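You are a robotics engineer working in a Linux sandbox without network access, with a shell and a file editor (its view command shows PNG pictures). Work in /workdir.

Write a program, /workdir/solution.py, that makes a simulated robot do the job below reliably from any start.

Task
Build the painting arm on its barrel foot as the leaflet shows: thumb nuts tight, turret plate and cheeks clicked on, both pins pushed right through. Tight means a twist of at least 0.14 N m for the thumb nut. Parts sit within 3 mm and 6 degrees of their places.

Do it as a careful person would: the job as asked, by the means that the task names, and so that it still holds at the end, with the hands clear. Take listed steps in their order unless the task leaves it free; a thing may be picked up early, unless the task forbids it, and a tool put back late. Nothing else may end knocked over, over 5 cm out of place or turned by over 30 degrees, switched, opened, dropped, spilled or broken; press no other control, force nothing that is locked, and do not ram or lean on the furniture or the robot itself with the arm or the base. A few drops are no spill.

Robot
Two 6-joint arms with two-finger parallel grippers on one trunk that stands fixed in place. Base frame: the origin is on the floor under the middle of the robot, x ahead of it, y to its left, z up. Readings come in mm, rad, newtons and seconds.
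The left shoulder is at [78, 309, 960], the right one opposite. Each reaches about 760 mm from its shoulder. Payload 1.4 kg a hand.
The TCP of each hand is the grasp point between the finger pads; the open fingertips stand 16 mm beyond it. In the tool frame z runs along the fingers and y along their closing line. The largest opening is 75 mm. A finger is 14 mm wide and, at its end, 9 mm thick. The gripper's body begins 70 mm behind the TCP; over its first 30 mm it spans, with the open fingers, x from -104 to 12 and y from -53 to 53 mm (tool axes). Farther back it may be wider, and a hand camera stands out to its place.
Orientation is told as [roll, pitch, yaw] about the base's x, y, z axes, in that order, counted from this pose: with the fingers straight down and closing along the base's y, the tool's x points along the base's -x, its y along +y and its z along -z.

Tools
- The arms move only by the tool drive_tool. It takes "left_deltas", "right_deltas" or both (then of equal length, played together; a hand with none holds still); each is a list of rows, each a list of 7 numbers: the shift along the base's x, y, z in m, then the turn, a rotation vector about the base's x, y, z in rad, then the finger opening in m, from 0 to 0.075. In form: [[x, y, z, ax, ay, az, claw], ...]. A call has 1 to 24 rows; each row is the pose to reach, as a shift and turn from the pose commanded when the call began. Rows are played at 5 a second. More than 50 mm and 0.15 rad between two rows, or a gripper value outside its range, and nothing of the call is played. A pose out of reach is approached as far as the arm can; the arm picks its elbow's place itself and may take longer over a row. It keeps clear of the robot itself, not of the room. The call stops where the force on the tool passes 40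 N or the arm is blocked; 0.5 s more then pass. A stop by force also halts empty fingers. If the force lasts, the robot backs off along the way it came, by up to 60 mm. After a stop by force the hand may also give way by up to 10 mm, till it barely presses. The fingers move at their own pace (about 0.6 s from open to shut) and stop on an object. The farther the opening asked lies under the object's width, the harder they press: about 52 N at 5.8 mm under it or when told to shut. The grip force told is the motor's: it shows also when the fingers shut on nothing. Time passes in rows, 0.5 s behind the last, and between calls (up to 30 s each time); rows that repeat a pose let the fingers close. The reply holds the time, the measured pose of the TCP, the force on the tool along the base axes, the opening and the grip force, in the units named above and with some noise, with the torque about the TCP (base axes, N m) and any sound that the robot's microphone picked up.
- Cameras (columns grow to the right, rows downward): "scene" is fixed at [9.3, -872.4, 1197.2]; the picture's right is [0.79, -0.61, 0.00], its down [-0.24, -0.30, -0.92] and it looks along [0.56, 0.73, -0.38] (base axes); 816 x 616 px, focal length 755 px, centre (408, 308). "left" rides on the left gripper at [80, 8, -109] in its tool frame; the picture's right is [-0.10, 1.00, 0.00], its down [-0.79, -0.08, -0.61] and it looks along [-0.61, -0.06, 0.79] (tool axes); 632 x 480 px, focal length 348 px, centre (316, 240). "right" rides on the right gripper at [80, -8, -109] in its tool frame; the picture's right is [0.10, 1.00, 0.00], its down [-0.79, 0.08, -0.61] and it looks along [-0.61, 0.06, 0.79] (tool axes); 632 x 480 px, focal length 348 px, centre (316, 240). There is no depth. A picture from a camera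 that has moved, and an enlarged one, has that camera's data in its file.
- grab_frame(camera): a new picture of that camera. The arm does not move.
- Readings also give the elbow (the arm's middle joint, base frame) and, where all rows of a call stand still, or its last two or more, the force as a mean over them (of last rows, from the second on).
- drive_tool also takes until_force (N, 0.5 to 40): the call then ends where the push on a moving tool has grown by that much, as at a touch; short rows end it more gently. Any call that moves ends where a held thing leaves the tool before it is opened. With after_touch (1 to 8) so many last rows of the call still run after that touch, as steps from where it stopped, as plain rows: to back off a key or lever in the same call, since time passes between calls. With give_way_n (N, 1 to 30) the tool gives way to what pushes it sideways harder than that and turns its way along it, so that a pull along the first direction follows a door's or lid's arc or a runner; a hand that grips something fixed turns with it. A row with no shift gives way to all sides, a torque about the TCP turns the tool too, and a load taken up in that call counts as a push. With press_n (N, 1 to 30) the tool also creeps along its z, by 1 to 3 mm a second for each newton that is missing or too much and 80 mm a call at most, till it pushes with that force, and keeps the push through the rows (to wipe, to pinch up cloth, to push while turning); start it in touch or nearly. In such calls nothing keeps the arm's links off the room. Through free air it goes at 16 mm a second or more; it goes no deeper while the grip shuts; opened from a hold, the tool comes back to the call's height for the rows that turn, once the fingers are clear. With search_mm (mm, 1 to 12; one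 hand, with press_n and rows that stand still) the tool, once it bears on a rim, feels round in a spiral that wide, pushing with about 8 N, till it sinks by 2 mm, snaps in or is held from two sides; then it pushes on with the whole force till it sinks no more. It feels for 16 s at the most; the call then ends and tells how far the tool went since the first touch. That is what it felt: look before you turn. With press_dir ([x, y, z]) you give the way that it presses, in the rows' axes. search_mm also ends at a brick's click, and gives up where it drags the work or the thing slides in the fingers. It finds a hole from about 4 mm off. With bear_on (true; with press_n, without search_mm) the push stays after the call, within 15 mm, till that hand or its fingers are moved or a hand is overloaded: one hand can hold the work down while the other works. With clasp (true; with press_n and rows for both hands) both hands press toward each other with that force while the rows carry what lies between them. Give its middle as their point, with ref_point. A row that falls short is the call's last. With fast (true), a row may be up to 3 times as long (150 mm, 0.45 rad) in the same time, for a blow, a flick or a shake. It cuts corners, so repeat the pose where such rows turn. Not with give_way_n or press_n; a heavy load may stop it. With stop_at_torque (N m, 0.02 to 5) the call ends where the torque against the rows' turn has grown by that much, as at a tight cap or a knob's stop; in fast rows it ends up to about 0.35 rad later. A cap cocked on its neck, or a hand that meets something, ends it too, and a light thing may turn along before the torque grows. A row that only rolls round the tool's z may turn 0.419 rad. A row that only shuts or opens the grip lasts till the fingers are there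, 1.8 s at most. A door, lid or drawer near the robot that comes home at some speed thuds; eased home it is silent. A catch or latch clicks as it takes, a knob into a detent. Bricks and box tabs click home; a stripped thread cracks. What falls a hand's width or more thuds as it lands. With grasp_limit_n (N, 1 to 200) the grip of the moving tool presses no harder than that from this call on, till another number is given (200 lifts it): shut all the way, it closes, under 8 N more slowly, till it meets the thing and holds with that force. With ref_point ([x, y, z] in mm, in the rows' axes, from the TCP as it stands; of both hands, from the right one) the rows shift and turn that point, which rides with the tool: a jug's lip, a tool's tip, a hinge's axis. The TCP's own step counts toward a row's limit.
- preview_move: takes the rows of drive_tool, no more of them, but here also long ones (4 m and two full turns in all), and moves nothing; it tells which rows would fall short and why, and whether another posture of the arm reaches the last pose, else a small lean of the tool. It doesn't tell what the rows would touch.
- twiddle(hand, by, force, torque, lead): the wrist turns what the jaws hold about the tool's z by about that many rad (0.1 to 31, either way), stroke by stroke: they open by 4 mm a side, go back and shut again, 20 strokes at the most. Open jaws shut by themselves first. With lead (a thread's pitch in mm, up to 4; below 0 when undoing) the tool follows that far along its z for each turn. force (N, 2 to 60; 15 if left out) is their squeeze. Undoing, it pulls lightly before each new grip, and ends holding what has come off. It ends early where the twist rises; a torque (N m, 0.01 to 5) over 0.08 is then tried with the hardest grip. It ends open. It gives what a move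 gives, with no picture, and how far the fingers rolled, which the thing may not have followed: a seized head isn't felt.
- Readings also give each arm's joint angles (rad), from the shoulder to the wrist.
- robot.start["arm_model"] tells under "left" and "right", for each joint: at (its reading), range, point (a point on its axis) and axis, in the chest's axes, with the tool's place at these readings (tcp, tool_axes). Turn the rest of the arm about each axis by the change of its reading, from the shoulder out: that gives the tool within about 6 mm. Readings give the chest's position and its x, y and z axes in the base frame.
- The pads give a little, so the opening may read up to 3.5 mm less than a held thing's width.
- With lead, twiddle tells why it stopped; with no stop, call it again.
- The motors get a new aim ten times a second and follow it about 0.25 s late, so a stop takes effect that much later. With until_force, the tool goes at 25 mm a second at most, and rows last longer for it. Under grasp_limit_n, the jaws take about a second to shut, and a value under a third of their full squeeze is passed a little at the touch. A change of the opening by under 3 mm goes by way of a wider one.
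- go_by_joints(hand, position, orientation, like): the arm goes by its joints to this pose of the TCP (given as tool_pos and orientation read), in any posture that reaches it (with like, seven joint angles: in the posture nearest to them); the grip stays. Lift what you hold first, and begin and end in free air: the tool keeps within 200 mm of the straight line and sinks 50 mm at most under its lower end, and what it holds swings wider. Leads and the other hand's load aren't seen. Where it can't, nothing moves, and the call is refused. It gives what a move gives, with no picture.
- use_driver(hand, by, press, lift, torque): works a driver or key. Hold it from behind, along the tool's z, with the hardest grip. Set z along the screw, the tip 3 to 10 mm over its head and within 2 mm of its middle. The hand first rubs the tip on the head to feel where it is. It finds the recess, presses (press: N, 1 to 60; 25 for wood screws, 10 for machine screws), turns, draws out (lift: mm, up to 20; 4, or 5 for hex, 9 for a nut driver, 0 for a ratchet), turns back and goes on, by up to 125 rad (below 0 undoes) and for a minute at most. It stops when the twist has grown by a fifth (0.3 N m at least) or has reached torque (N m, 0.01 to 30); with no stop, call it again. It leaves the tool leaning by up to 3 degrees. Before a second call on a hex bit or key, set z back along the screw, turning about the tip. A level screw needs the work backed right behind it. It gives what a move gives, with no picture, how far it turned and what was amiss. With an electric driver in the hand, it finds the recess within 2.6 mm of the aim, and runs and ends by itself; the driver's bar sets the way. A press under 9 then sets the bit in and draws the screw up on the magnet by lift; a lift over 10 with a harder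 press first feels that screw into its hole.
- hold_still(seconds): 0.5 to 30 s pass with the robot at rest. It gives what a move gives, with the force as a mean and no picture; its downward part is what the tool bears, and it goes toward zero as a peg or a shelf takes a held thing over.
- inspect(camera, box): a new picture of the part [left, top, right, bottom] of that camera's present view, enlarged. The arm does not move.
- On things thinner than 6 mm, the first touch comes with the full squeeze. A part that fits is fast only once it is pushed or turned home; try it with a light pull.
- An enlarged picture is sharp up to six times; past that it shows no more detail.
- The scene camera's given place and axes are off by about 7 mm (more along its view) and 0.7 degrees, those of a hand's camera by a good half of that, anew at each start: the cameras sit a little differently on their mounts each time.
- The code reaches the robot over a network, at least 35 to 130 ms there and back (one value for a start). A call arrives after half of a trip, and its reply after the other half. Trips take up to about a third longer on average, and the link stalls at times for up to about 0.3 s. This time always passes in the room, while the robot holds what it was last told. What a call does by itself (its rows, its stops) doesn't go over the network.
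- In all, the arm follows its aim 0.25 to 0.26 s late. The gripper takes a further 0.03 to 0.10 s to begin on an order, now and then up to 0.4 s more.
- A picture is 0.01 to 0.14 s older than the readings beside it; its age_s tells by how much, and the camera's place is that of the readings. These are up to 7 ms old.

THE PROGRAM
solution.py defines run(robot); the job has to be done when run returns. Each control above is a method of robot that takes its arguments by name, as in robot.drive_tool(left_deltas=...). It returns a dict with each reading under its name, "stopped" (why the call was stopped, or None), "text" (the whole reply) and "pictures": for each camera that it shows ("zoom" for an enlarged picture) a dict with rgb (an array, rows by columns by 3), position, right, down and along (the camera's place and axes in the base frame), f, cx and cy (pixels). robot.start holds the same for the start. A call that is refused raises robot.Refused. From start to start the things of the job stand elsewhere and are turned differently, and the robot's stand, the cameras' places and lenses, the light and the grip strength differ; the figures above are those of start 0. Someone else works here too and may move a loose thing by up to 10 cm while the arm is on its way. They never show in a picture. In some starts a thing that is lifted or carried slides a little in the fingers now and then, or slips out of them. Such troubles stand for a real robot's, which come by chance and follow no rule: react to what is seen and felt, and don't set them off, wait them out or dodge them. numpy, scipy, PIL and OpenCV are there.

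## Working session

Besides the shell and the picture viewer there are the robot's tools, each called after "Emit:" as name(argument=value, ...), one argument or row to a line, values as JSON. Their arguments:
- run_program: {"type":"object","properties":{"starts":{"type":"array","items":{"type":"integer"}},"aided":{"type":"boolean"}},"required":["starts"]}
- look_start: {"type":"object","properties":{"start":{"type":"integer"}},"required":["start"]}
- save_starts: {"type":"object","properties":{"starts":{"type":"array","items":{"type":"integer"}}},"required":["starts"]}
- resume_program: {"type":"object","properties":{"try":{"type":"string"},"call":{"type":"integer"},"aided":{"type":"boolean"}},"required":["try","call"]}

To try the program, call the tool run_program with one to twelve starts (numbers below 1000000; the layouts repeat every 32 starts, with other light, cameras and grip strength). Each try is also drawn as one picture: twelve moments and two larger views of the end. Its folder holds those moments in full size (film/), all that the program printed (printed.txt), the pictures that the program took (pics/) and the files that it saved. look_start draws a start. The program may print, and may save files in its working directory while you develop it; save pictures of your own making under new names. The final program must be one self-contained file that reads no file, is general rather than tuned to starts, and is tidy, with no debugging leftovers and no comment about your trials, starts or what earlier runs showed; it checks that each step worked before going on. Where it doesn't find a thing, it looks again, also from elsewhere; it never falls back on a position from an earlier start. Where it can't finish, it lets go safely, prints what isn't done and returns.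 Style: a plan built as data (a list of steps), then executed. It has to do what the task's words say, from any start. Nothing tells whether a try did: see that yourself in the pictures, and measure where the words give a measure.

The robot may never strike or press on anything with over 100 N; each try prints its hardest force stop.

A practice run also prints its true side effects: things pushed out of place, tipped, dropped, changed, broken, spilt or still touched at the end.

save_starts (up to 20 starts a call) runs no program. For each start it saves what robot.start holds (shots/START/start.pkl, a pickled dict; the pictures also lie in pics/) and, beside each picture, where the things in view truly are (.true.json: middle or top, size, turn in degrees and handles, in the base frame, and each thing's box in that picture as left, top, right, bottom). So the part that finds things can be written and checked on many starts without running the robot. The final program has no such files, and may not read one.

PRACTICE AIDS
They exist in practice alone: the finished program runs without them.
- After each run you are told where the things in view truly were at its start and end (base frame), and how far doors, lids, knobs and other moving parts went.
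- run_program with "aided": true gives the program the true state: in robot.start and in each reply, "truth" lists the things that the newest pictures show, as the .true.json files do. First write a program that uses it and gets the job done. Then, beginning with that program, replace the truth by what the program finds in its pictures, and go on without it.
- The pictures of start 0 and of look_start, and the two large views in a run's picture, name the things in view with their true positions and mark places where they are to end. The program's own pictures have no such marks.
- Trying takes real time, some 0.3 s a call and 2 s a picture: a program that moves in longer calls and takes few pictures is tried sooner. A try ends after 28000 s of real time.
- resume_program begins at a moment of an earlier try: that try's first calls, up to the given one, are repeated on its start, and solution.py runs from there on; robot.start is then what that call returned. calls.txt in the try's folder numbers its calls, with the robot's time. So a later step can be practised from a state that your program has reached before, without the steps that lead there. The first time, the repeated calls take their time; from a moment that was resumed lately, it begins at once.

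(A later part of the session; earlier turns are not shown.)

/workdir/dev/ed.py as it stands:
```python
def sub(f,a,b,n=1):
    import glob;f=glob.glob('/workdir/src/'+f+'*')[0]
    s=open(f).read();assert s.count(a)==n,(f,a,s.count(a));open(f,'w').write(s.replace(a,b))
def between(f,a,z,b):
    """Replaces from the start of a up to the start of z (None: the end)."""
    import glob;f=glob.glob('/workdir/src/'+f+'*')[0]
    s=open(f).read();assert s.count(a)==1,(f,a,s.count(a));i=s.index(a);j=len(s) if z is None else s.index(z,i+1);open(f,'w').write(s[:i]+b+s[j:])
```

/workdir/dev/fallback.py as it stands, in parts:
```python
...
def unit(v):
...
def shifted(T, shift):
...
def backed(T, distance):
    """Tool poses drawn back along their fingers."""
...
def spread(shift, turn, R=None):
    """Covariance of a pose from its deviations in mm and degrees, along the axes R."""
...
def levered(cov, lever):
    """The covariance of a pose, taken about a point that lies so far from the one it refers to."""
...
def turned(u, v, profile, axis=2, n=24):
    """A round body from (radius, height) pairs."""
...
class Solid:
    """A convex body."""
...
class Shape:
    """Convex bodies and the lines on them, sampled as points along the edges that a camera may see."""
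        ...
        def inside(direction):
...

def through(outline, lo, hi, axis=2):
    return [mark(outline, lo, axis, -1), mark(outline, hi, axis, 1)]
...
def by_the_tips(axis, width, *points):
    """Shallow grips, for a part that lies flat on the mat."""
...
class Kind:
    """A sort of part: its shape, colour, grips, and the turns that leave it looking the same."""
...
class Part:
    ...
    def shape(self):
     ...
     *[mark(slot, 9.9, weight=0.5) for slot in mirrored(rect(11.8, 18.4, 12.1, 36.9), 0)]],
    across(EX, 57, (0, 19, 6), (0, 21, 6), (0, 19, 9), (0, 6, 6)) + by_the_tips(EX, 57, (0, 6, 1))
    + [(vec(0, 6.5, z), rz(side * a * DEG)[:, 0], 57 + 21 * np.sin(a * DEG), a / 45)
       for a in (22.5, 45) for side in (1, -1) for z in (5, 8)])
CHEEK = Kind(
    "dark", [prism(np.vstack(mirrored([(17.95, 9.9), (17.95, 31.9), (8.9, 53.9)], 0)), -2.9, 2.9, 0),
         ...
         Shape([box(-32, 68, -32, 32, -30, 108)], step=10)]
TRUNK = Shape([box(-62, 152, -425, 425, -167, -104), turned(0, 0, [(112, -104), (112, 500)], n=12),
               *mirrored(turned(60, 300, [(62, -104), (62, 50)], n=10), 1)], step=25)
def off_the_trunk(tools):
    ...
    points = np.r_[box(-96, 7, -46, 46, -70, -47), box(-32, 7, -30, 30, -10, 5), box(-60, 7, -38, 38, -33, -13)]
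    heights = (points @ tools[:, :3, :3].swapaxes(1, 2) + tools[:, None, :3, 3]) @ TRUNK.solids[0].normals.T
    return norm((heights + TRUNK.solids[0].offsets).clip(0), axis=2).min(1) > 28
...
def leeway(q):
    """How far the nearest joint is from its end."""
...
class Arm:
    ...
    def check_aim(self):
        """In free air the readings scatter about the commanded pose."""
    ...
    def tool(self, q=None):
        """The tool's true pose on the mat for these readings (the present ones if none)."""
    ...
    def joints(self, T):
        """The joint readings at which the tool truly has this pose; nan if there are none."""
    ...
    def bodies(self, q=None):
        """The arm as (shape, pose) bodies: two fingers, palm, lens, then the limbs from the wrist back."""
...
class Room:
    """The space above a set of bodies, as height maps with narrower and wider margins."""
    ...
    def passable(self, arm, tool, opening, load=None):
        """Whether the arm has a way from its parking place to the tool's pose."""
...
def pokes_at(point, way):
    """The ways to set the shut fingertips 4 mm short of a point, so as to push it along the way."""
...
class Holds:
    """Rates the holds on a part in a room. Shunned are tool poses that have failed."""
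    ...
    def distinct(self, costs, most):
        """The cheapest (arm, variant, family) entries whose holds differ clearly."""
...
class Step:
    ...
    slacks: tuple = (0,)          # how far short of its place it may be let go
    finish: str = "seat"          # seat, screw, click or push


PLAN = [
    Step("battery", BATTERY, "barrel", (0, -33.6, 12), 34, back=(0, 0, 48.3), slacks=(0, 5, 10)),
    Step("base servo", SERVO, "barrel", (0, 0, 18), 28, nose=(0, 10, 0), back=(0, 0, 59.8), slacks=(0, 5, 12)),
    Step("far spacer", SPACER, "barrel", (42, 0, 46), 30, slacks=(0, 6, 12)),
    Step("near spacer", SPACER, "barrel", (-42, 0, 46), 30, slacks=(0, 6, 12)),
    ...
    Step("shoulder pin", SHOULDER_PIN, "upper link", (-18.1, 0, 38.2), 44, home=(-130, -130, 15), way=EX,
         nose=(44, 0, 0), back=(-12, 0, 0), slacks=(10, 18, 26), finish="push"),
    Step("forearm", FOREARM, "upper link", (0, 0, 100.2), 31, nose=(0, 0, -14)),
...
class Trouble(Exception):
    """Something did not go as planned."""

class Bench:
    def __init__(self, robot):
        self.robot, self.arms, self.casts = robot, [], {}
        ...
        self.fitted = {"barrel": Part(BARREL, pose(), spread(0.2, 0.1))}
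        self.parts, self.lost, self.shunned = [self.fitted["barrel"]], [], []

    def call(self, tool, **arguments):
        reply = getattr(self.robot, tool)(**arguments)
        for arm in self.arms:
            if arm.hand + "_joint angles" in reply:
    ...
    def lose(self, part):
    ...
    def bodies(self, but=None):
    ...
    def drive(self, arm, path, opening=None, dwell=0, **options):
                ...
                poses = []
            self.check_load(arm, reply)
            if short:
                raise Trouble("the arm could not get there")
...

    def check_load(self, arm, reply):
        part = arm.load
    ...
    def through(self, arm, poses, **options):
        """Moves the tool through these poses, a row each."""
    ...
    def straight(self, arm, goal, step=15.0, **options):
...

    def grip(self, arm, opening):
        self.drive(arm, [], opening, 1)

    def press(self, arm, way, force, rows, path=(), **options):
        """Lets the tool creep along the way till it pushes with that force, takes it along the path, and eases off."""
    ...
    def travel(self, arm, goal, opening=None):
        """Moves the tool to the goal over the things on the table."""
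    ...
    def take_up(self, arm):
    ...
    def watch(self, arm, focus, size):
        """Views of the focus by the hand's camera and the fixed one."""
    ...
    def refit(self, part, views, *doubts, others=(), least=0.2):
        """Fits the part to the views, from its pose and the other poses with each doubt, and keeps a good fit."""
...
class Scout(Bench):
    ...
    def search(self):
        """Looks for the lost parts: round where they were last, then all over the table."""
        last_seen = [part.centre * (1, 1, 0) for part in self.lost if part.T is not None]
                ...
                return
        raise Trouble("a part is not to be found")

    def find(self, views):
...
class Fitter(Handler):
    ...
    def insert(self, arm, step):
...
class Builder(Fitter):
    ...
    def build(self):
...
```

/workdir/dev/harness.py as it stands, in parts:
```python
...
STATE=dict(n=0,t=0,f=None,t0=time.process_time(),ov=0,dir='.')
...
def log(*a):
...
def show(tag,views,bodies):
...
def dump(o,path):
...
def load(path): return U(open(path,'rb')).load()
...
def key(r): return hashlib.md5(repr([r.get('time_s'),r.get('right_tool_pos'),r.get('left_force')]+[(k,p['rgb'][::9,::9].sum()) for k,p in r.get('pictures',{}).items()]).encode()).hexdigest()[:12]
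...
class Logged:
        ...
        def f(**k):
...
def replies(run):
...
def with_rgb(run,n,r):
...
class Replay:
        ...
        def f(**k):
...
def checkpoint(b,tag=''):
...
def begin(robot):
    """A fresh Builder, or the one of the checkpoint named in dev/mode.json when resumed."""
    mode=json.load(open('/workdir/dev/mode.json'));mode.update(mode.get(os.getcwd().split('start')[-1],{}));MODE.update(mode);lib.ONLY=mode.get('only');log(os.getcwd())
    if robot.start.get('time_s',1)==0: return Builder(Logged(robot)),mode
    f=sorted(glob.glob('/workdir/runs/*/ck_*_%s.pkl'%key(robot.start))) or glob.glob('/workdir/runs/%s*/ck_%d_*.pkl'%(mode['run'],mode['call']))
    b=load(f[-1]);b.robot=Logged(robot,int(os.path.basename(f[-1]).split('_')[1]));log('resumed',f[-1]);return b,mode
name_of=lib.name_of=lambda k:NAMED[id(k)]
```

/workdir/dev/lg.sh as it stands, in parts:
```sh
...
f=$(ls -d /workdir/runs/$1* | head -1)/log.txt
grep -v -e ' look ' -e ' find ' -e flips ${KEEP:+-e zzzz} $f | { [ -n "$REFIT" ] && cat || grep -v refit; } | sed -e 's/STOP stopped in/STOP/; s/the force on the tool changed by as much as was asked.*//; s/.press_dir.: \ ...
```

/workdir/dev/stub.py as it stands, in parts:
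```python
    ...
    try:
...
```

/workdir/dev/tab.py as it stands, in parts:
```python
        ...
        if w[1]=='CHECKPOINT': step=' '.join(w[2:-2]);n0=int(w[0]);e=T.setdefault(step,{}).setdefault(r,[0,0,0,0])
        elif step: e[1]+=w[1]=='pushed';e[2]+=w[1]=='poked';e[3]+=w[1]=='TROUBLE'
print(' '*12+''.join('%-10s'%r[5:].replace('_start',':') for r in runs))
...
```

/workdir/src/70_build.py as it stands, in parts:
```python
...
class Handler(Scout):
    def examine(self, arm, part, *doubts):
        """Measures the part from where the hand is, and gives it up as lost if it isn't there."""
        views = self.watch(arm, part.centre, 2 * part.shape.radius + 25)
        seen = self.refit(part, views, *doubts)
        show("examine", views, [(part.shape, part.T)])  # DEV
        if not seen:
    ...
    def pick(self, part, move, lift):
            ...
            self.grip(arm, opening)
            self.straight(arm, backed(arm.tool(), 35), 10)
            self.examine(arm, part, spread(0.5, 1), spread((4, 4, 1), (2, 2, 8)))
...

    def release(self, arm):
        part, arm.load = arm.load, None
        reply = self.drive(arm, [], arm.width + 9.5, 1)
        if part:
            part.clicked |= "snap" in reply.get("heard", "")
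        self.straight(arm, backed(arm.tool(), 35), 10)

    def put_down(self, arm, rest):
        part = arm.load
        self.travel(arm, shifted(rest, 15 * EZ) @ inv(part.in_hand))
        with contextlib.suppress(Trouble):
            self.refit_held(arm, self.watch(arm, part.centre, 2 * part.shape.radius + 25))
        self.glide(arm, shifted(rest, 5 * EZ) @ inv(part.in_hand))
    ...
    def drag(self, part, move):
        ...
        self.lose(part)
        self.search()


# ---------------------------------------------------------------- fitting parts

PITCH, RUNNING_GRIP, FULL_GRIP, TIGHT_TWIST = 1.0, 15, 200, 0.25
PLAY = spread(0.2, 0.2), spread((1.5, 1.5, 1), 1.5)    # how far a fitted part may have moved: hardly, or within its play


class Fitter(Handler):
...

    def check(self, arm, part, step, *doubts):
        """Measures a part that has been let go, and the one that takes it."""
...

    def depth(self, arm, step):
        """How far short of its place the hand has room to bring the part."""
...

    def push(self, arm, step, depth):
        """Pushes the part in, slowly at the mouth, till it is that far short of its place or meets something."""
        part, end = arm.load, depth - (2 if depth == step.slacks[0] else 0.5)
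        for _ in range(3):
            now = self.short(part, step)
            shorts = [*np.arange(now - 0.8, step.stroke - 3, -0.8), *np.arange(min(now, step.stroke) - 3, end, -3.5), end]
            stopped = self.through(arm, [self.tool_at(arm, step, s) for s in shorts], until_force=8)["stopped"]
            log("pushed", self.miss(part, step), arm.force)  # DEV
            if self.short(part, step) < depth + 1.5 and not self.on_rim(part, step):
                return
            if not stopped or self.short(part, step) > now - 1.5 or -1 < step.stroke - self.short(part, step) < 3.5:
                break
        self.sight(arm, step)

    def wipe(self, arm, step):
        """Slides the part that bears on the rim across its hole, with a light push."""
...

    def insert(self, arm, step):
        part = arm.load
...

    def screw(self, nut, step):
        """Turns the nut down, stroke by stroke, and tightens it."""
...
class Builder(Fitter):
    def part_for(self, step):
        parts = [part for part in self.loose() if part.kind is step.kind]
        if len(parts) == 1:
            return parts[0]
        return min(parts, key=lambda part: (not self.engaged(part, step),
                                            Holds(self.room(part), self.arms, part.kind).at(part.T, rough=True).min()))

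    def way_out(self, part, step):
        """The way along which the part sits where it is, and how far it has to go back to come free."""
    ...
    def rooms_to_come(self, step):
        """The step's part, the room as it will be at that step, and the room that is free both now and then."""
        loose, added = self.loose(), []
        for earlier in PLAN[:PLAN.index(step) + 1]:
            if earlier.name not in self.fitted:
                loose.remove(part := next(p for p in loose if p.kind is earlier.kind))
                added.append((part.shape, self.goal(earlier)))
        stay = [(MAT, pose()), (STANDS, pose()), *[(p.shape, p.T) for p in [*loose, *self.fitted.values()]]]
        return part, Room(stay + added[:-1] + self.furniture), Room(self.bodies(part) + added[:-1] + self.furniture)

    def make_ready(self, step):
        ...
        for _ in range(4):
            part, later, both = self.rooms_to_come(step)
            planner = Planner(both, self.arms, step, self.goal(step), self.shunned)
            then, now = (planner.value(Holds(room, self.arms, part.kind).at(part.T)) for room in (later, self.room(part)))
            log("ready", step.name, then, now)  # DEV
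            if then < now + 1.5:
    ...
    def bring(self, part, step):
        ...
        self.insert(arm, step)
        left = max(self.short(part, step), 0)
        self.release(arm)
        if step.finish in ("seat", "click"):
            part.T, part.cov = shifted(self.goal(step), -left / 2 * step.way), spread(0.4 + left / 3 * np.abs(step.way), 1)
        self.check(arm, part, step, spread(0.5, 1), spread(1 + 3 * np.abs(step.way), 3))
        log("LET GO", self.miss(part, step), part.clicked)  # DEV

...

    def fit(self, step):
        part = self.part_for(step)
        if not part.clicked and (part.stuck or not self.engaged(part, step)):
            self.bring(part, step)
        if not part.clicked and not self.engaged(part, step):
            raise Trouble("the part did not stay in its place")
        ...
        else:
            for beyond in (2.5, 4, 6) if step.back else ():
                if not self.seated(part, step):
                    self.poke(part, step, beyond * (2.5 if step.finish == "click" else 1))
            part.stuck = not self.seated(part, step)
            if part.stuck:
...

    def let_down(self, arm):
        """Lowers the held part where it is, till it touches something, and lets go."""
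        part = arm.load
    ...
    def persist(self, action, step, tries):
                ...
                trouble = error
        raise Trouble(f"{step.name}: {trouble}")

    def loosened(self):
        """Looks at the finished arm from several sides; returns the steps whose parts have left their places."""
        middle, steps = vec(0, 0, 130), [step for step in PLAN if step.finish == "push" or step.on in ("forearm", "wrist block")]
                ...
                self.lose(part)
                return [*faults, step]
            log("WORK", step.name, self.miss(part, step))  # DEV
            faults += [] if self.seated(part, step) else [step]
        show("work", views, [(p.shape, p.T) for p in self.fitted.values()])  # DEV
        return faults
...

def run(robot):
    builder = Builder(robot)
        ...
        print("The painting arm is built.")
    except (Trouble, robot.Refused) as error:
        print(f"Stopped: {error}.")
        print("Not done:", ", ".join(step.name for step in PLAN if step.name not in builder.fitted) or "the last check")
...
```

View /workdir/view/a.png

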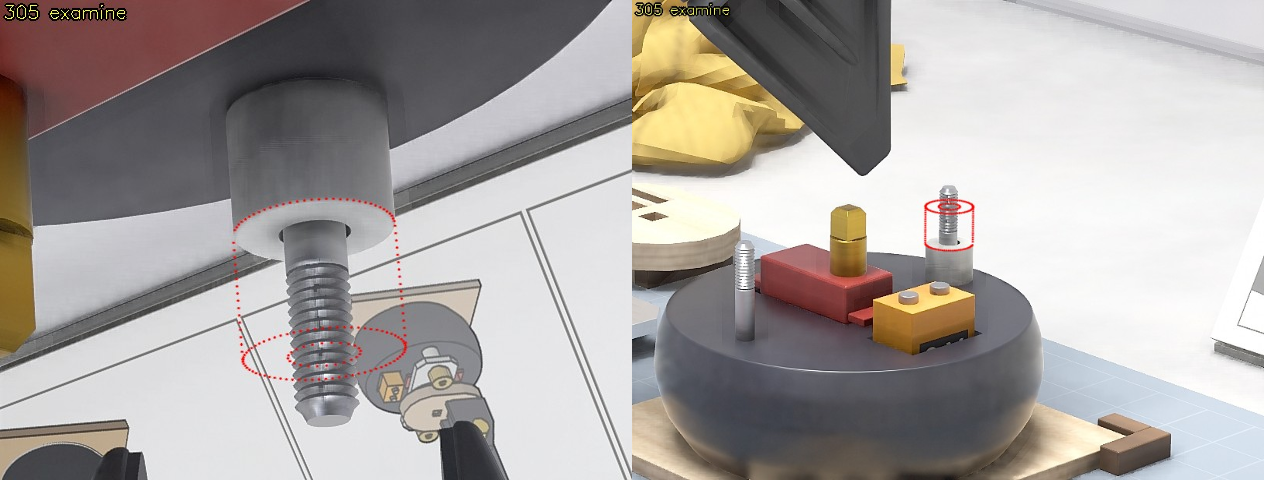

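```bash
cd /workdir; grep -l -i 'pop' runs/*/log.txt; for r in 022_start0 022_start2 022_start7 022_start13; do echo $r; W=130 dev/lg.sh $r 'CHECKPOINT shoulder' 'CHECKPOINT forearm' | grep -E 'pushed|poked|LET GO|PLACED|felt|TROUBLE'; W=130 dev/lg.sh $r 'CHECKPOINT elbow' 'CHECKPOINT wrist block' | grep -E 'pushed|poked|LET GO|PLACED|felt|TROUBLE'; done
```

```text
022_start0
1192 pushed [42.0 3.3 0.0|1.3 -0.3 -0.0] [1.4 1.6 -1.4]
1198 felt 0 [40.3 -2.4 0.3|-0.5 -0.1 -0.3] [-1.5 -2.3 -0.5]
1199 pushed [11.2 -0.1 0.6|0.3 -0.8 -0.1] [-5.9 -2.8 1.1]
1206 LET GO [11.6 0.7 -0.7|-0.5 1.4 1.0] False
1216 poked [2.7 -1.4 -2.1|-0.3 0.4 0.3] [-0.2 0.8 2.3]
1230 poked [-7.2 -0.1 -0.9|-0.2 0.2 0.0] [-5.6 -1.6 3.7]
1236 PLACED shoulder pin [0.2 -0.8 -0.1|-1.7 0.3 -0.9]
1647 poked [-5.9 -0.5 -1.1|-0.1 0.2 0.1] [-7.8 -1.5 3.4]
1653 PLACED shoulder pin [-0.5 -1.0 0.2|-1.1 0.1 -0.7]
1350 pushed [3.9 0.4 1.0|-0.0 0.1 0.2] [-3.4 -2.0 -1.4]
1355 LET GO [4.0 0.5 0.8|-0.0 -1.0 1.0] False
1365 poked [-5.2 0.7 -0.2|-0.3 0.1 0.2] [-2.5 -1.1 -1.3]
1371 PLACED elbow pin [0.2 1.7 -0.4|-2.5 0.8 2.0]
022_start2
907 TROUBLE shoulder pin the arm could not get there
918 TROUBLE shoulder pin the arm could not get there
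927 TROUBLE shoulder pin the arm could not get there
998 pushed [33.7 -0.1 0.3|0.2 -0.3 0.0] [-0.3 0.4 2.6]
999 pushed [32.6 -1.5 1.4|-0.2 -0.2 -0.4] [0.7 1.2 1.1]
1030 pushed [41.2 0.9 3.5|0.5 -1.0 -0.3] [0.2 0.3 -0.7]
1034 felt 1 [34.8 -0.5 2.5|0.2 1.6 -1.4] [-5.0 -1.3 1.9]
1035 pushed [22.8 0.1 2.9|-0.1 -1.2 -0.4] [-1.5 -1.7 -0.8]
1036 pushed [20.0 1.3 2.6|0.2 -1.0 0.0] [-4.4 0.1 0.9]
1046 LET GO [21.8 -0.4 -0.3|-0.8 1.5 -0.6] False
1057 poked [-5.9 0.8 -1.6|-0.1 0.2 -0.4] [-3.3 2.5 2.1]
1063 PLACED shoulder pin [-0.3 -0.3 -0.0|-1.2 0.1 -0.5]
1161 TROUBLE elbow pin the arm could not get there
1170 TROUBLE elbow pin the arm could not get there
1181 TROUBLE elbow pin the arm could not get there
1192 TROUBLE elbow pin the arm could not get there
1265 pushed [6.1 2.2 0.8|0.1 -0.6 0.0] [-2.5 -1.7 -0.6]
1272 LET GO [9.0 0.5 0.9|1.0 -0.5 0.4] False
1281 poked [-5.1 1.0 1.0|0.0 -0.1 0.2] [-2.5 -2.5 0.2]
1287 PLACED elbow pin [-0.2 0.2 0.2|-2.2 0.0 -0.6]
022_start7
1255 pushed [40.0 -0.2 0.3|-0.0 -0.5 -0.1] [-0.7 1.2 2.2]
1256 pushed [38.7 -1.0 0.2|-0.2 0.1 0.1] [1.6 1.7 0.3]
1285 pushed [8.3 -0.5 0.0|-0.5 -0.2 -0.1] [-2.8 -1.4 0.2]
1292 LET GO [9.2 -0.8 -0.3|-2.0 0.7 -0.6] False
1303 poked [-6.1 -0.6 -1.2|0.5 -0.0 -0.3] [-1.8 1.9 0.8]
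1309 PLACED shoulder pin [0.2 1.0 0.4|0.3 -0.1 0.8]
1550 pushed [4.4 1.5 -0.3|0.2 0.3 0.3] [-2.7 -2.1 -1.1]
1557 LET GO [6.0 0.6 0.0|-0.4 0.1 0.7] False
1567 poked [-5.8 0.4 0.2|0.3 0.4 0.2] [-2.5 -1.7 0.9]
1573 PLACED elbow pin [0.1 -2.1 0.1|2.1 0.6 -3.0]
022_start13
958 pushed [8.9 0.3 -0.5|0.1 -0.3 0.0] [-1.8 -1.4 0.0]
965 LET GO [12.1 -1.3 0.2|-0.5 -0.0 -1.4] False
975 poked [2.8 0.4 -0.6|-0.5 0.2 -0.2] [-0.7 -0.4 0.5]
989 poked [-7.4 0.4 -1.2|0.5 0.2 -0.1] [-1.9 1.5 0.4]
995 PLACED shoulder pin [0.0 -0.2 -0.2|-0.9 -0.3 -0.1]
1210 pushed [17.5 -1.1 -1.0|-0.1 -0.4 -0.2] [-2.9 -3.4 -2.3]
1237 pushed [21.8 -0.4 1.2|0.1 -1.5 0.1] [-5.3 -2.6 -1.1]
1258 pushed [19.0 -0.7 -0.2|-0.4 -1.0 0.2] [-3.4 -3.7 -3.2]
1283 pushed [12.8 0.2 0.6|-0.3 0.1 0.3] [-4.1 -3.8 -2.2]
1290 LET GO [13.9 -0.3 -0.4|-1.7 1.5 -0.1] False
1300 poked [-6.1 0.2 -0.1|0.1 -0.1 0.1] [-1.8 -1.4 0.6]
1306 PLACED elbow pin [-0.1 -0.3 0.1|-1.6 -0.3 -0.4]
```

```bash
cd /workdir; python - <<'E'
import sys;sys.path.insert(0,'dev')
from harness import *
import collections
for run in sorted(glob.glob('runs/022*')):
    print(run,[(x[0],x[3]['heard']) for x in replies(run) if x[3].get('heard')])
E
for r in 022_start2; do W=130 dev/lg.sh $r 'CHECKPOINT brush' 'CHECKPOINT insp' ; done
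```

```text
runs/022_start0 [(954, 'snap'), (1033, 'snap'), (1081, 'snap'), (1216, 'pop'), (1499, 'thud')]
runs/022_start12 []
runs/022_start13 [(732, 'snap'), (781, 'snap'), (828, 'snap'), (975, 'pop'), (1450, 'pop')]
runs/022_start2 [(733, 'snap'), (780, 'snap'), (835, 'snap')]
runs/022_start3 []
runs/022_start4 []
runs/022_start7 [(1050, 'snap'), (1107, 'snap'), (1155, 'snap')]
1401 CHECKPOINT brush cpu 316
1401 plan fit right 1.21 13 13 None [-83.4 -309.1 91.1|19.6 148.9 -5.3]
1408 at grasp [1.4 -1.0 -1.6|0.2 -0.1 -0.1] [-0.3 0.7 1.9]
1409 at grasp [1.1 -0.9 -0.0|0.1 -0.2 -0.1] [-1.1 0.1 1.0]
1410 closed 13 11.50 [-0.2 -0.4 0.0|-0.1 0.1 -0.0] [-0.2 0.1 1.1]
1415 lifted 11.50 [-1.3 0.1 0.6|0.2 2.1 -0.1]
1423 MISS [-0.7 -1.2 -79.2|0.5 1.5 0.3] [2.4 1.8 1.2]
1429 MISS [-0.8 1.5 -73.4|0.3 0.5 1.4] [0.1 0.4 0.8]
1433 MISS [-1.6 0.6 -71.5|0.3 0.0 1.5] [0.9 0.4 0.7]
1439 MISS [-0.5 -0.0 -72.0|0.0 0.0 2.8] [-1.2 -0.3 -1.2]
1440   >  {'until_force': 8} STOP row 14 (right hand): 
1440 pushed [-4.8 3.4 -61.6|0.4 1.3 0.2] [-1.5 -0.4 2.4]
1441   >  {'until_force': 8} STOP row 5 (right hand): 
1441 pushed [-6.6 5.4 -58.8|0.8 1.4 0.3] [-0.9 -0.6 4.2]
1442   >  {'until_force': 8} STOP row 5 (right hand): 
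1442 pushed [-7.5 5.7 -56.2|1.0 1.8 0.1] [-1.5 -0.6 -1.1]
1445 MISS [-1.7 5.5 -57.4|2.1 2.3 5.1] [-1.5 -0.6 -1.1]
1450 MISS [0.7 0.9 -69.0|-1.3 -0.4 -6.1] [-0.0 0.1 -0.3]
1456 MISS [-0.2 1.1 -72.2|-0.2 0.2 -2.2] [-2.1 -1.6 -1.4]
1462 MISS [0.3 0.1 -72.6|-0.2 -0.2 -3.0] [-2.5 -1.3 -1.6]
1463   >  {'until_force': 8} STOP row 15 (right hand): 
1463 pushed [-0.4 6.2 -59.8|1.2 0.6 0.4] [-1.5 -0.8 3.4]
1464   >  {'until_force': 8} STOP row 5 (right hand): 
1464 pushed [-1.6 7.6 -57.9|1.3 0.9 0.2] [-2.8 -1.4 4.6]
1465 pushed [1.2 0.2 2.5|0.3 -0.4 -0.0] [2.1 1.0 4.1]
1472 LET GO [-0.1 0.2 0.3|-0.1 0.5 -2.3] False
1472 PLACED brush [-0.1 0.2 0.3|-0.1 0.5 -2.3]
1472 CHECKPOINT inspect cpu 329
```

```bash
cd /workdir; python - <<'E'
import sys;sys.path.insert(0,'dev')
from harness import *
for run,ns in (('runs/022_start0',(1215,1216,1230)),('runs/022_start13',(974,975,989,1450))):
    for x in replies(run):
        if x[0] in ns:
            k={a:(len(b),np.round(np.array(b[-1][:3])*1000,1).tolist()) if 'deltas' in a else b for a,b in x[2].items()}
            print(run,x[0],k,x[3]['stopped'],x[3].get('heard'),x[3]['right_force'],x[3]['time_s'])
            if x[0]==1216: print(x[3]['text'][:900])
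E
REFIT=1 W=200 dev/lg.sh 022_start0 '^1206 ' '^1236 PLACED'; ls runs/022_start0/ov | grep -E '^12[123]'; tail -30 runs/022_start0/printed.txt
```

```text
runs/022_start0 1215 {'right_deltas': (4, [15.6, -1.4, -1.8])} None None [-2.6, -2.0, 1.1] 1701.8
runs/022_start0 1216 {'right_deltas': (8, [18.0, -0.4, -0.5]), 'until_force': 15.0} stopped in row 6 (right hand): the force on the tool changed by as much as was asked; the commanded pose now lies on the row's line, as far along as the tool got pop [-0.2, 0.8, 2.3] 1703.7
time_s: 1703.7
left_tool_pos: [346.0, 439.8, 1174.2]
left_orientation: [0.0, -0.784, 0.454]
left_force: [0.6, 0.5, 0.6]
left_wrist_torque: [0.03, 0.02, 0.01]
left_width: 43.5
left_finger_force: 0.2
left_joint angles: [-0.454, -0.15, 0.0, 1.304, 1.204, 1.571, 0.0]
left_elbow: [42.3, 292.0, 1221.2]
right_tool_pos: [503.0, -77.1, 872.2]
right_orientation: [0.105, -1.253, -0.082]
right_force: [-0.2, 0.8, 2.3]
right_wrist_torque: [0.0, 0.0, -0.02]
right_width: 0.2
right_finger_force: 40.3
right_joint angles: [0.628, 0.496, 0.0, 2.225, -0.773, 2.138, 0.244]
right_elbow: [178.7, -213.3, 1191.0]
right joints allow a turn about the tool's z of: [1.745, -2.269]
chest position: [-0.0, 0.0, 960.2]
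chest axes: [[1.0, 0.0, 0.0], [0.0, 1.0, 0.0], [0.0, 0.0, 1.0]]
heard: pop
stopped in row 6 (right hand): the force on the tool changed by as much as was asked; the commanded pose now lies on the row's lin
runs/022_start0 1230 {'right_deltas': (6, [14.9, -0.6, -0.1]), 'until_force': 18} None None [-5.6, -1.6, 3.7] 1714.5
runs/022_start13 974 {'left_deltas': (4, [15.9, 0.6, -0.2])} None None [0.1, -0.2, -0.2] 1333.3
runs/022_start13 975 {'left_deltas': (8, [19.1, 0.1, -0.1]), 'until_force': 15.0} stopped in row 7 (left hand): the force on the tool changed by as much as was asked; the commanded pose now lies on the row's line, as far along as the tool got pop [-0.3, 0.0, 0.1] 1335.4
runs/022_start13 989 {'left_deltas': (7, [16.1, -0.6, 0.6]), 'until_force': 18} None None [-0.3, -1.2, -0.6] 1346.6
runs/022_start13 1450 {'right_deltas': (17, [-4.3, 5.8, -57.2]), 'until_force': 8} stopped in row 5 (right hand): the force on the tool changed by as much as was asked; the commanded pose now lies on the row's line, as far along as the tool got pop [-1.7, -1.0, -0.5] 1802.4
1206 refit SHOULDER_PIN ((0.49 [-2.0 0.4 -1.0|0.6 -3.0 -1.0]) (0.50 [-2.4 0.4 -0.9|1.2 -3.1 -1.1])) 133.60 (0.27 0.58)
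1206 refit LINK ((0.38 [0.6 -0.1 -0.1|-0.1 -0.1 -0.3]) (0.65 [-1.0 0.3 -0.2|-0.1 -0.9 0.1])) 316.80 (0.06 0.22)
1206 LET GO [11.6 0.7 -0.7|-0.5 1.4 1.0] False
1206 poke right 11.57 [-33.7 0.0 -1.0|0.0 110.0 0.0]
1214 refit SHOULDER_PIN ((0.41 [-0.3 -0.1 0.3|1.4 -0.4 -0.6])) 92.67 (0.26 0.61)
1214 refit LINK ((0.63 [-0.0 -0.1 0.3|-0.1 -0.0 0.0]) (0.64 [-0.1 -0.1 0.3|-0.1 -0.0 0.0])) 200.18 (0.08 0.19)
1216   >  {'until_force': 15.0} STOP row 6 (right hand): 
1216 poked [2.7 -1.4 -2.1|-0.3 0.4 0.3] [-0.2 0.8 2.3]
1222 refit SHOULDER_PIN ((0.43 [-0.0 0.3 -0.1|1.7 -0.3 -0.0]) (0.44 [-0.0 0.3 -0.1|2.4 -0.3 -0.1])) 68.36 (0.36 0.72)
1222 refit LINK ((0.60 [0.1 -0.0 0.0|-0.0 0.0 -0.3]) (0.60 [-0.1 -0.3 -0.0|-0.3 0.3 -0.5])) 162.04 (0.10 0.26)
1222 poke right 6.86 [-33.7 0.0 -1.0|0.0 110.0 0.0]
1228 refit SHOULDER_PIN ((0.45 [0.0 0.1 0.0|0.7 -0.1 0.0])) 73.90 (0.36 0.73)
1228 refit LINK ((0.61 [-0.1 -0.0 0.0|0.0 0.0 -0.1]) (0.61 [-0.1 -0.0 0.1|0.0 0.0 -0.2])) 165.33 (0.11 0.31)
1230 poked [-7.2 -0.1 -0.9|-0.2 0.2 0.0] [-5.6 -1.6 3.7]
1236 refit SHOULDER_PIN ((0.47 [-0.2 0.1 -0.2|1.7 -0.3 0.8]) (0.49 [-0.2 0.2 -0.1|2.5 -0.3 0.9])) 74.50 (0.36 0.76)
1236 refit LINK ((0.58 [0.0 0.0 -0.0|-0.0 -0.0 -0.1]) (0.58 [0.0 0.0 -0.0|-0.0 -0.0 -0.2])) 155.55 (0.12 0.34)
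1236 PLACED shoulder pin [0.2 -0.8 -0.1|-1.7 0.3 -0.9]
1214_examine_0.jpg
1214_examine_1.jpg
1214_examine_2.jpg
1222_examine_0.jpg
1222_examine_1.jpg
1222_examine_2.jpg
1228_examine_0.jpg
1228_examine_1.jpg
1228_examine_2.jpg
1236_examine_0.jpg
1236_examine_1.jpg
1236_examine_2.jpg
DONE
```

```bash
cd /workdir; cp -r src /tmp/src_022; cat > dev/mk.py <<'E'
"""mk.py RUN call...: checkpoints at those calls, by replaying the try."""
from harness import *
import rp
run=glob.glob('/workdir/runs/'+sys.argv[1])[0]
for call in map(int,sys.argv[2:]):
    b=rp.ck(sys.argv[1],call);R=b.robot;lib.checkpoint=lambda *a:None;lib.show=lambda *a:None;lib.ONLY=None;lib.UPTO=None
    real=b.__class__.call
    def hook(s,tool,**k):
        if STATE['n']>=call: raise rp.Halt
        return real(s,tool,**k)
    b.__class__.call=hook
    try: b.build()
    except rp.Halt:
        dump(b,'%s/ck_%d_%s.pkl'%(run,call,key(with_rgb(run,call,R.R[call][3]) if R.R[call][1] in('inspect','grab_frame') else R.R[call][3])));print('ok',call)
    b.__class__.call=real
E
python dev/mk.py 022_start0 1214; python dev/mk.py 022_start13 973; ls runs/022_start0/ck* runs/022_start13/ck* | xargs -n1 basename | cut -d_ -f2 | tr '\n' ' '
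```

```text
ok 1214
ok 973
1044 1088 1142 1214 1236 1306 1371 1445 1577 1628 1638 1653 174 239 314 353 419 466 51 656 835 876 958 1166 122 1306 1363 1407 158 219 264 298 480 53 646 688 745 786 835 86 878 973 995 
```

```bash
cd /workdir; cat > /tmp/e.py <<'E'
import sys;sys.path.insert(0,'/workdir/dev')
from ed import *
between('20','''by_the_tips(EX, 57, (0, 6, 1))
''','CHEEK = Kind(','''by_the_tips(EX, 57, (0, 6, 1)))
''')
sub('25','''TRUNK = Shape([box(-62, 152, -425, 425, -167, -104), turned(0, 0, [(112, -104), (112, 500)], n=12),''',
'''PLATFORM = Solid(box(-62, 152, -425, 425, -167, -104))
TRUNK = Shape([box(-62, 163, -425, 425, -167, -93), turned(0, 0, [(112, -104), (112, 500)], n=12),''')
sub('25','TRUNK.solids[0]','PLATFORM',2)
sub('55','''    finish: str = "seat"          # seat, screw, click or push
''','''    finish: str = "seat"          # seat, screw, click or push

    @property
    def frail(self):
        """Whether the part goes onto the upright arm, whose clicked joints bear little side load."""
        return self.on in ("upper link", "forearm", "wrist block")
''')
sub('55','slacks=(10, 18, 26)','slacks=(6, 10, 18, 26)')
# bench
sub('60','''        self.parts, self.lost, self.shunned = [self.fitted["barrel"]], [], []

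    def call(self, tool, **arguments):
        reply = getattr(self.robot, tool)(**arguments)
''','''        self.parts, self.lost, self.missing, self.shunned = [self.fitted["barrel"]], [], [], []
        self.snaps = self.pops = 0

    def call(self, tool, **arguments):
        reply = getattr(self.robot, tool)(**arguments)
        self.snaps += "snap" in reply.get("heard", "")
        self.pops += "pop" in reply.get("heard", "")
        if reply.get("heard"): log("HEARD", reply["heard"])  # DEV
''')
sub('60','''            self.check_load(arm, reply)
''','''            self.check_load(arm, reply["stopped"] or "")
''')
between('60','    def check_load(','    def through(','''    def check_load(self, arm, stopped):
        part = arm.load
        if part and ("left the tool" in stopped or arm.width < arm.opening + 2):
            arm.load = None
            self.lose(part)
            raise Trouble("the part slipped out of the fingers")

''')
sub('60','''    def grip(self, arm, opening):
''','''    def run_up(self, arm, goal, way):
        """Comes to the goal along the way, so that the joints' friction acts as it will in a push that follows."""
        self.straight(arm, shifted(goal, -10 * way), 5)
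        self.through(arm, [shifted(goal, -back * way) for back in (7.5, 5, 3, 1.5, 0)])
        arm.check_aim()

    def creep(self, arm, goal, way, force):
        """Moves the tool along the way to the goal, or till it is held up; it aims no farther ahead than that force allows."""
        lead, left = force / STIFFNESS, gap(arm.tool(), goal)[:3] @ way
        while True:
            self.straight(arm, shifted(goal, -max(left - lead, 0) * way), 1.3)
            before, left = left, gap(arm.tool(), goal)[:3] @ way
            log("creep", before, gap(arm.tool(), goal), arm.force)  # DEV
            if before <= lead or before - left < 0.45 * lead:
                return

    def wiggle(self, arm, goal, way, force):
        """Circles round the line that leads along the way to the goal, and pushes with that force meanwhile."""
        left, share = gap(arm.tool(), goal)[:3] @ way, np.linspace(0, 1, 22)
        middle, outward = shifted(goal, -max(left - force / STIFFNESS, 0) * way), unit(np.cross(way, (1, 1, 1)))
        self.through(arm, [shifted(middle, radius * rot(way * turn) @ outward)
                           for radius, turn in zip(2.8 * np.sin(np.pi * share).clip(0) ** 0.6, 5 * np.pi * share)])
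        log("wiggled", left, gap(arm.tool(), goal), arm.force)  # DEV

    def withdraw(self, arm):
        """Draws the fingers back, or more upward where the arm's reach asks for it."""
        goals = [shifted(backed(arm.tool(), back), up * EZ) for back, up in ((35, 0), (20, 20), (0, 35), (15, 0))]
        self.straight(arm, next((T for T in goals if leeway(arm.joints(T)) > 0.04), goals[0]), 10)

    def grip(self, arm, opening):
''')
# scout
sub('65','''        """Looks for the lost parts: round where they were last, then all over the table."""''','''        """Looks for the lost parts: round where they were last, then all over the table. The rest count as missing."""''')
sub('65','''        raise Trouble("a part is not to be found")
''','''        self.missing, self.lost = self.missing + self.lost, []
''')
# build
s=open('/workdir/src/70_build.py').read();s=s.replace('self.straight(arm, backed(arm.tool(), 35), 10)','self.withdraw(arm)');open('/workdir/src/70_build.py','w').write(s)
sub('70','def examine(self, arm, part, *doubts):','def examine(self, arm, part, *doubts, others=()):')
sub('70','seen = self.refit(part, views, *doubts)\n','seen = self.refit(part, views, *doubts, others=others)\n')
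between('70','    def release(self, arm):','    def put_down(','''    def release(self, arm):
        arm.load = None
        self.grip(arm, arm.width + 9.5)
        self.withdraw(arm)

''')
sub('70','''# how far a fitted part may have moved: hardly, or within its play
''','''# how far a fitted part may have moved: hardly, or within its play
FOOT = vec(0, 15, 75)    # the point that the upright arm leans about
''')
between('70','    def check(self, arm, part, step','    def depth(','''    def refit_parent(self, step, views):
        """Measures the part that takes the step's part."""
        parent = self.fitted[step.on]
        leaning = [PLAY[0] + levered(spread(0, 2.5), parent.centre - FOOT)] if step.frail else []
        if not self.refit(parent, views, *PLAY, *leaning, least=0.15) and step.frail:
            self.lose(parent)
            raise Trouble(f"the {step.on} has left its place")

    def check(self, arm, part, step, *doubts, others=()):
        """Measures a part that has been let go, and the one that takes it."""
        self.refit_parent(step, self.examine(arm, part, *doubts, others=others))

    def sight(self, arm, step):
        """Measures the held part and the one that takes it."""
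        part = arm.load
        mouth = put(shifted(self.goal(step), -step.stroke * step.way), step.nose)
        views = self.watch(arm, (mouth + part.centre) / 2, 2 * part.shape.radius + norm(mouth - part.centre) / 2 + 25)
        self.refit_parent(step, views)
        self.refit_held(arm, views)
        show("sight", views, [(part.shape, part.T), (self.fitted[step.on].shape, self.fitted[step.on].T)])  # DEV
        log("MISS", self.miss(part, step), arm.force)  # DEV

    def line_up(self, arm, step):
        """Brings the part to just before its hole, by the readings and then by the pictures."""
        arm.aim_checks = 0
        for _ in range(4):
            for _ in range(3):
                self.run_up(arm, self.tool_at(arm, step, step.stroke + 4), step.way)
                log("ran up", self.miss(arm.load, step))  # DEV
                if norm(self.aside(arm.load, step)) < 0.5:
                    break
            self.sight(arm, step)
            if norm(self.aside(arm.load, step)) < 0.75:
                break

''')
between('70','    def push(self, arm, step, depth):','    def wipe(','''    def push(self, arm, step, depth):
        """Pushes the part in till it is that far short of its place, with a wiggle where it is held up inside."""
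        part, end, force = arm.load, depth - (2 if depth == step.slacks[0] else 0.5), 6 if step.frail else 9
        for wiggles in range(3):
            if wiggles:
                self.wiggle(arm, self.tool_at(arm, step, end), step.way, force - 1)
            self.creep(arm, self.tool_at(arm, step, end), step.way, force)
            log("pushed", self.miss(part, step), arm.force)  # DEV
            if step.frail or self.on_rim(part, step) or self.short(part, step) > depth + 1.5:
                self.sight(arm, step)
            if self.on_rim(part, step) or self.short(part, step) < depth + 2:
                return

''')
between('70','    def insert(self, arm, step):','    def screw(','''    def feel(self, arm, step, attempt):
        """Seeks the hole with a part that bears on its rim."""
        if attempt % 2 == 0:
            self.wipe(arm, step)
        elif step.frail:
            self.wiggle(arm, self.tool_at(arm, step, 0), step.way, 4)
        else:
            self.press(arm, step.way, 4, 10, search_mm=7)
        log("felt", attempt, self.miss(arm.load, step), arm.force)  # DEV

    def insert(self, arm, step):
        part, parent, snaps = arm.load, self.fitted[step.on], self.snaps
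        part.bound_for = [shifted(self.goal(step), -share * step.stroke * step.way) for share in (0, 0.3, 0.6)]
        self.travel(arm, self.tool_at(arm, step, step.stroke + 12))
        self.sight(arm, step)
        self.shunned.append(self.tool_at(arm, step, 0))
        for attempt in range(6):
            self.line_up(arm, step)
            depth, unloaded = self.depth(arm, step), parent.T
            self.push(arm, step, depth)
            if self.on_rim(part, step) and self.snaps == snaps:
                self.feel(arm, step, attempt)
                self.push(arm, step, depth)
            if step.finish == "click" and self.snaps == snaps and not self.on_rim(part, step):
                self.press(arm, step.way, 12, 10)
                self.sight(arm, step)
            part.clicked = step.finish == "click" and self.snaps > snaps
            if part.clicked or not self.on_rim(part, step) and self.short(part, step) < max(step.slacks[-1], depth) + 3.5:
                return self.shunned.pop()
            parent.T = unloaded
            out = step.stroke + 5 - self.short(part, step)
            if self.straight(arm, shifted(arm.tool(), -out * step.way), 3, until_force=14 if step.frail else 25)["stopped"]:
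                return None
        raise Trouble("the part would not go in")

    def poke(self, part, step, force):
        """Pushes the part home with the shut fingertips."""
        pokes, left, room = pokes_at(vec(*step.back), step.way), max(self.short(part, step), 0), self.room()
        holds = Holds(Room(self.bodies(part) + self.furniture + [(part.shape, self.goal(step))]), self.arms,
                      part.kind, pokes, self.shunned)
        for a, _, k in holds.distinct(holds.at(self.goal(step), step.way, left + 5), 30):
            arm, poke = self.arms[a], pokes.tools[0, k]
            if room.passable(arm, shifted(self.goal(step) @ poke, -(left + 15) * step.way), 0):
                break
        else:
            raise Trouble("no fingertip can get at the part")
        log("poke", arm.hand, left, poke)  # DEV
        self.take_up(arm)
        self.travel(arm, shifted(self.goal(step) @ poke, -(left + 15) * step.way), 0)
        self.check(arm, part, step, spread(0.5, 1))
        home, arm.aim_checks = shifted(self.goal(step) @ poke, 4 * step.way), 0
        self.run_up(arm, shifted(home, -(left + 4) * step.way), step.way)
        beyond = shifted(home, (force / STIFFNESS if step.finish == "click" else force / 3) * step.way)
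        for wiggles in range(3):
            if wiggles:
                self.wiggle(arm, beyond, step.way, min(force, 6))
            self.creep(arm, beyond, step.way, force)
            left = np.clip(gap(arm.tool(), home)[:3] @ step.way, 0, left)
            if left < 0.8 or step.finish == "click":
                break
        log("poked", gap(arm.tool(), home), arm.force)  # DEV
        part.T = shifted(self.goal(step), -left * step.way)
        self.straight(arm, shifted(arm.tool(), -20 * step.way), 10)
        self.check(arm, part, step, spread(0.7, 1), spread(1 + 3 * np.abs(step.way), 3))

''')
between('70','    def part_for(self, step):','        if len(parts) == 1:','''    def part_for(self, step):
        if all(part.kind is not step.kind for part in self.loose()):
            self.missing, self.lost = [], self.lost + self.missing
            self.search()
        parts = [part for part in self.loose() if part.kind is step.kind]
        if not parts:
            raise Impasse(f"the {step.name} is not to be found")
''')
sub('60','''class Bench:
''','''class Impasse(Exception):
    """Trying again would not help."""


class Bench:
''')
between('70','        loose, added = self.loose(), []','        stay = [','''        loose, added = self.loose(), []
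        for earlier in PLAN[:PLAN.index(step) + 1]:
            if earlier.name not in self.fitted:
                part = next((p for p in loose if p.kind is earlier.kind), None)
                loose = [p for p in loose if p is not part]
                added.append((earlier.kind.shape, self.goal(earlier)))
''')
sub('70','''            part, later, both = self.rooms_to_come(step)
''','''            part, later, both = self.rooms_to_come(step)
            if part is None:
                return
''')
between('70','        left = max(self.short(part, step), 0)\n        self.release(arm)','        log("LET GO"','''        left = max(self.short(part, step), 0)
        self.release(arm)
        sunk = [shifted(self.goal(step), -share * left * step.way) for share in ((0.5, 0) if left > 4 else (0,))]
        self.check(arm, part, step, spread(0.6, 1), spread(1 + 3 * np.abs(step.way), 3), others=sunk)
''')
sub('70','''    def fit(self, step):
        part = self.part_for(step)
''','''    def fit(self, step):
        if step.on not in self.fitted:
            return
        part = self.part_for(step)
''')
sub('70','''            for beyond in (2.5, 4, 6) if step.back else ():
                if not self.seated(part, step):
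                    self.poke(part, step, beyond * (2.5 if step.finish == "click" else 1))
''','''            for force in (6, 7, 8) if step.frail else (14, 20, 26) if step.finish == "click" else (8, 12, 16):
                if step.back and not self.seated(part, step):
                    snaps = self.snaps
                    self.poke(part, step, force)
                    part.clicked = step.finish == "click" and self.snaps > snaps
''')
sub('70','''    def let_down(self, arm):
''','''    def click_again(self):
        """A pop tells that a clicked part has come loose: presses them in turn till as many have clicked."""
        steps = [step for step in reversed(PLAN) if step.finish == "click" and step.name in self.fitted]
        for force, step in itertools.product((16, 24), sorted(steps, key=lambda step: step.name != "far cheek")):
            if self.pops > 0:
                snaps = self.snaps
                with contextlib.suppress(Trouble):
                    self.poke(self.fitted[step.name], step, force)
                self.pops -= self.snaps - snaps
        if self.pops > 0:
            print("A clicked part popped, and was not heard to click again.")
        self.pops = 0

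    def let_down(self, arm):
''')
sub('70','''                    self.search()
                return action(step)
''','''                    self.search()
                if self.pops:
                    self.click_again()
                return action(step)
''')
between('70','        for _ in range(3):\n            for step in PLAN:','def run(robot):','''        for _ in range(len(PLAN) + 12):
            step = next((step for step in PLAN if step.name not in self.fitted), None)
            if ONLY: step = next((step for step in PLAN if step.name not in self.fitted and step.name in ONLY), None)  # DEV
            checkpoint(self, step.name if step else "inspect")  # DEV
            if step and step.name == UPTO: return  # DEV
            if step:
                self.persist(self.fit, step, 8)
            elif faults := self.persist(lambda _: self.loosened(), PLAN[-1], 3):
                self.fitted = {name: part for name, part in self.fitted.items() if name not in faults}
            else:
                return
        raise Impasse("some parts do not stay in their places")


''')
sub('70','''        raise Trouble(f"{step.name}: {trouble}")''','''        raise Impasse(f"{step.name}: {trouble}")''')
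sub('70','''                with contextlib.suppress(Trouble):
                    self.persist(self.make_ready''','''                with contextlib.suppress(Impasse):
                    self.persist(self.make_ready''')
sub('70','except (Trouble, robot.Refused) as error:\n        print','except (Impasse, Trouble, robot.Refused) as error:\n        print')
sub('70','returns the steps whose parts have left their places','returns the names of the parts that have left their places')
sub('70','return [*faults, step]','return [*faults, step.name]')
sub('70','else [step]\n','else [step.name]\n')
E
python /tmp/e.py; python - <<'E'
import re
s=open('/workdir/dev/harness.py').read()
s=s.replace("b=load(f[-1]);b.robot=","b=load(f[-1]);[b.__dict__.setdefault(k,v) for k,v in dict(missing=[],snaps=0,pops=0).items()];b.robot=")
open('/workdir/dev/harness.py','w').write(s)
E
sed -i "s/w\[1\]=='pushed'/w[1]=='pushed'/" dev/tab.py; sed -i "s/grep -v -e ' look '/grep -v \${ALL:+-e zzzz} -e ' look '/" dev/lg.sh; python dev/build.py /tmp/x.py; (python dev/t_plan.py 0 3 > /tmp/a.txt & python dev/t_plan.py 12 6 2 > /tmp/b.txt; wait); cat /tmp/a.txt /tmp/b.txt
```

```text
2702 lines
start 0 [ 550. -105.] True
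  r wrist block   23s | DRAG r c2.8 t50 [-0.0 -160.0] | tow r c2.2 w32 t45 sk12 @-127,24
  f battery       5s | put down l c5.6 w26 t20 @-136,153 | fit r c1.4 w17 t20
  f base servo    8s | put down l c5.2 w20 t0 @-144,158 | fit r c1.7 w20 t10
  f forearm       4s | put down r c6.8 w22 t23 @-113,186 | fit l c2.3 w29 t13
  f wrist servo   6s | put down r c5.4 w12 t0 @-4,-283 | fit r c1.8 w12 t30
start 3 [559.  44.] True
  r battery       15s | DRAG l c4.6 t50 [0.0 120.0] | tow l c3.6 w26 t42 sk12 @-146,-245
  r wrist block   23s | DRAG r c1.9 t50 [0.0 -20.0] | tow r c2.9 w56 t55 sk12 @-122,-74
  f battery       6s | put down r c7.0 w26 t0 @-1,-279 | fit r c3.8 w26 t20
  f forearm       3s | put down r c8.9 w29 t52 @-136,-266 | fit r c2.1 w8 t0
  f wrist servo   6s | put down r c6.2 w12 t0 @-125,-16 | fit l c2.5 w12 t50
start 12 [560. -53.] True
  f base servo    7s | put down l c9.0 w54 t50 @-128,56 | fit l c2.5 w20 t50
  f wrist block   10s | put down r c5.2 w32 t0 @-125,-16 | fit r c1.7 w56 t30
  f wrist servo   7s | put down r c8.8 w32 t9 @-119,100 | fit l c4.1 w32 t10
start 6 [564.  -4.] True
  r near spacer   20s | DRAG l c-1.4 t50 [-113.1 113.1]
  r forearm       13s | DRAG r c34.2 t50 [-0.0 -80.0] NONE(there is no way to take hold of the part) [147.2 -164.3 0.4|119.4 18.4 -121.4]
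  f forearm       11s | DRAG r c7.9 t40 [-0.0 -160.0] | tow r c5.6 w24 t51 sk24 @-16,-186 | put down r c6.7 w8 t20 @-130,-256 | fit r c1.9 w8 t20
  f wrist servo   7s | put down r c5.6 w12 t1 @-125,-16 | fit r c2.1 w12 t40
start 2 [463. -54.] True
  f forearm       4s | put down r c6.0 w20 t22 @-125,-34 | fit r c1.4 w8 t10
  f wrist block   8s | put down r c5.9 w32 t30 @-13,-203 | fit r c1.4 w32 t10
  f wrist servo   0s | fit r c3.8 w32 t30
```

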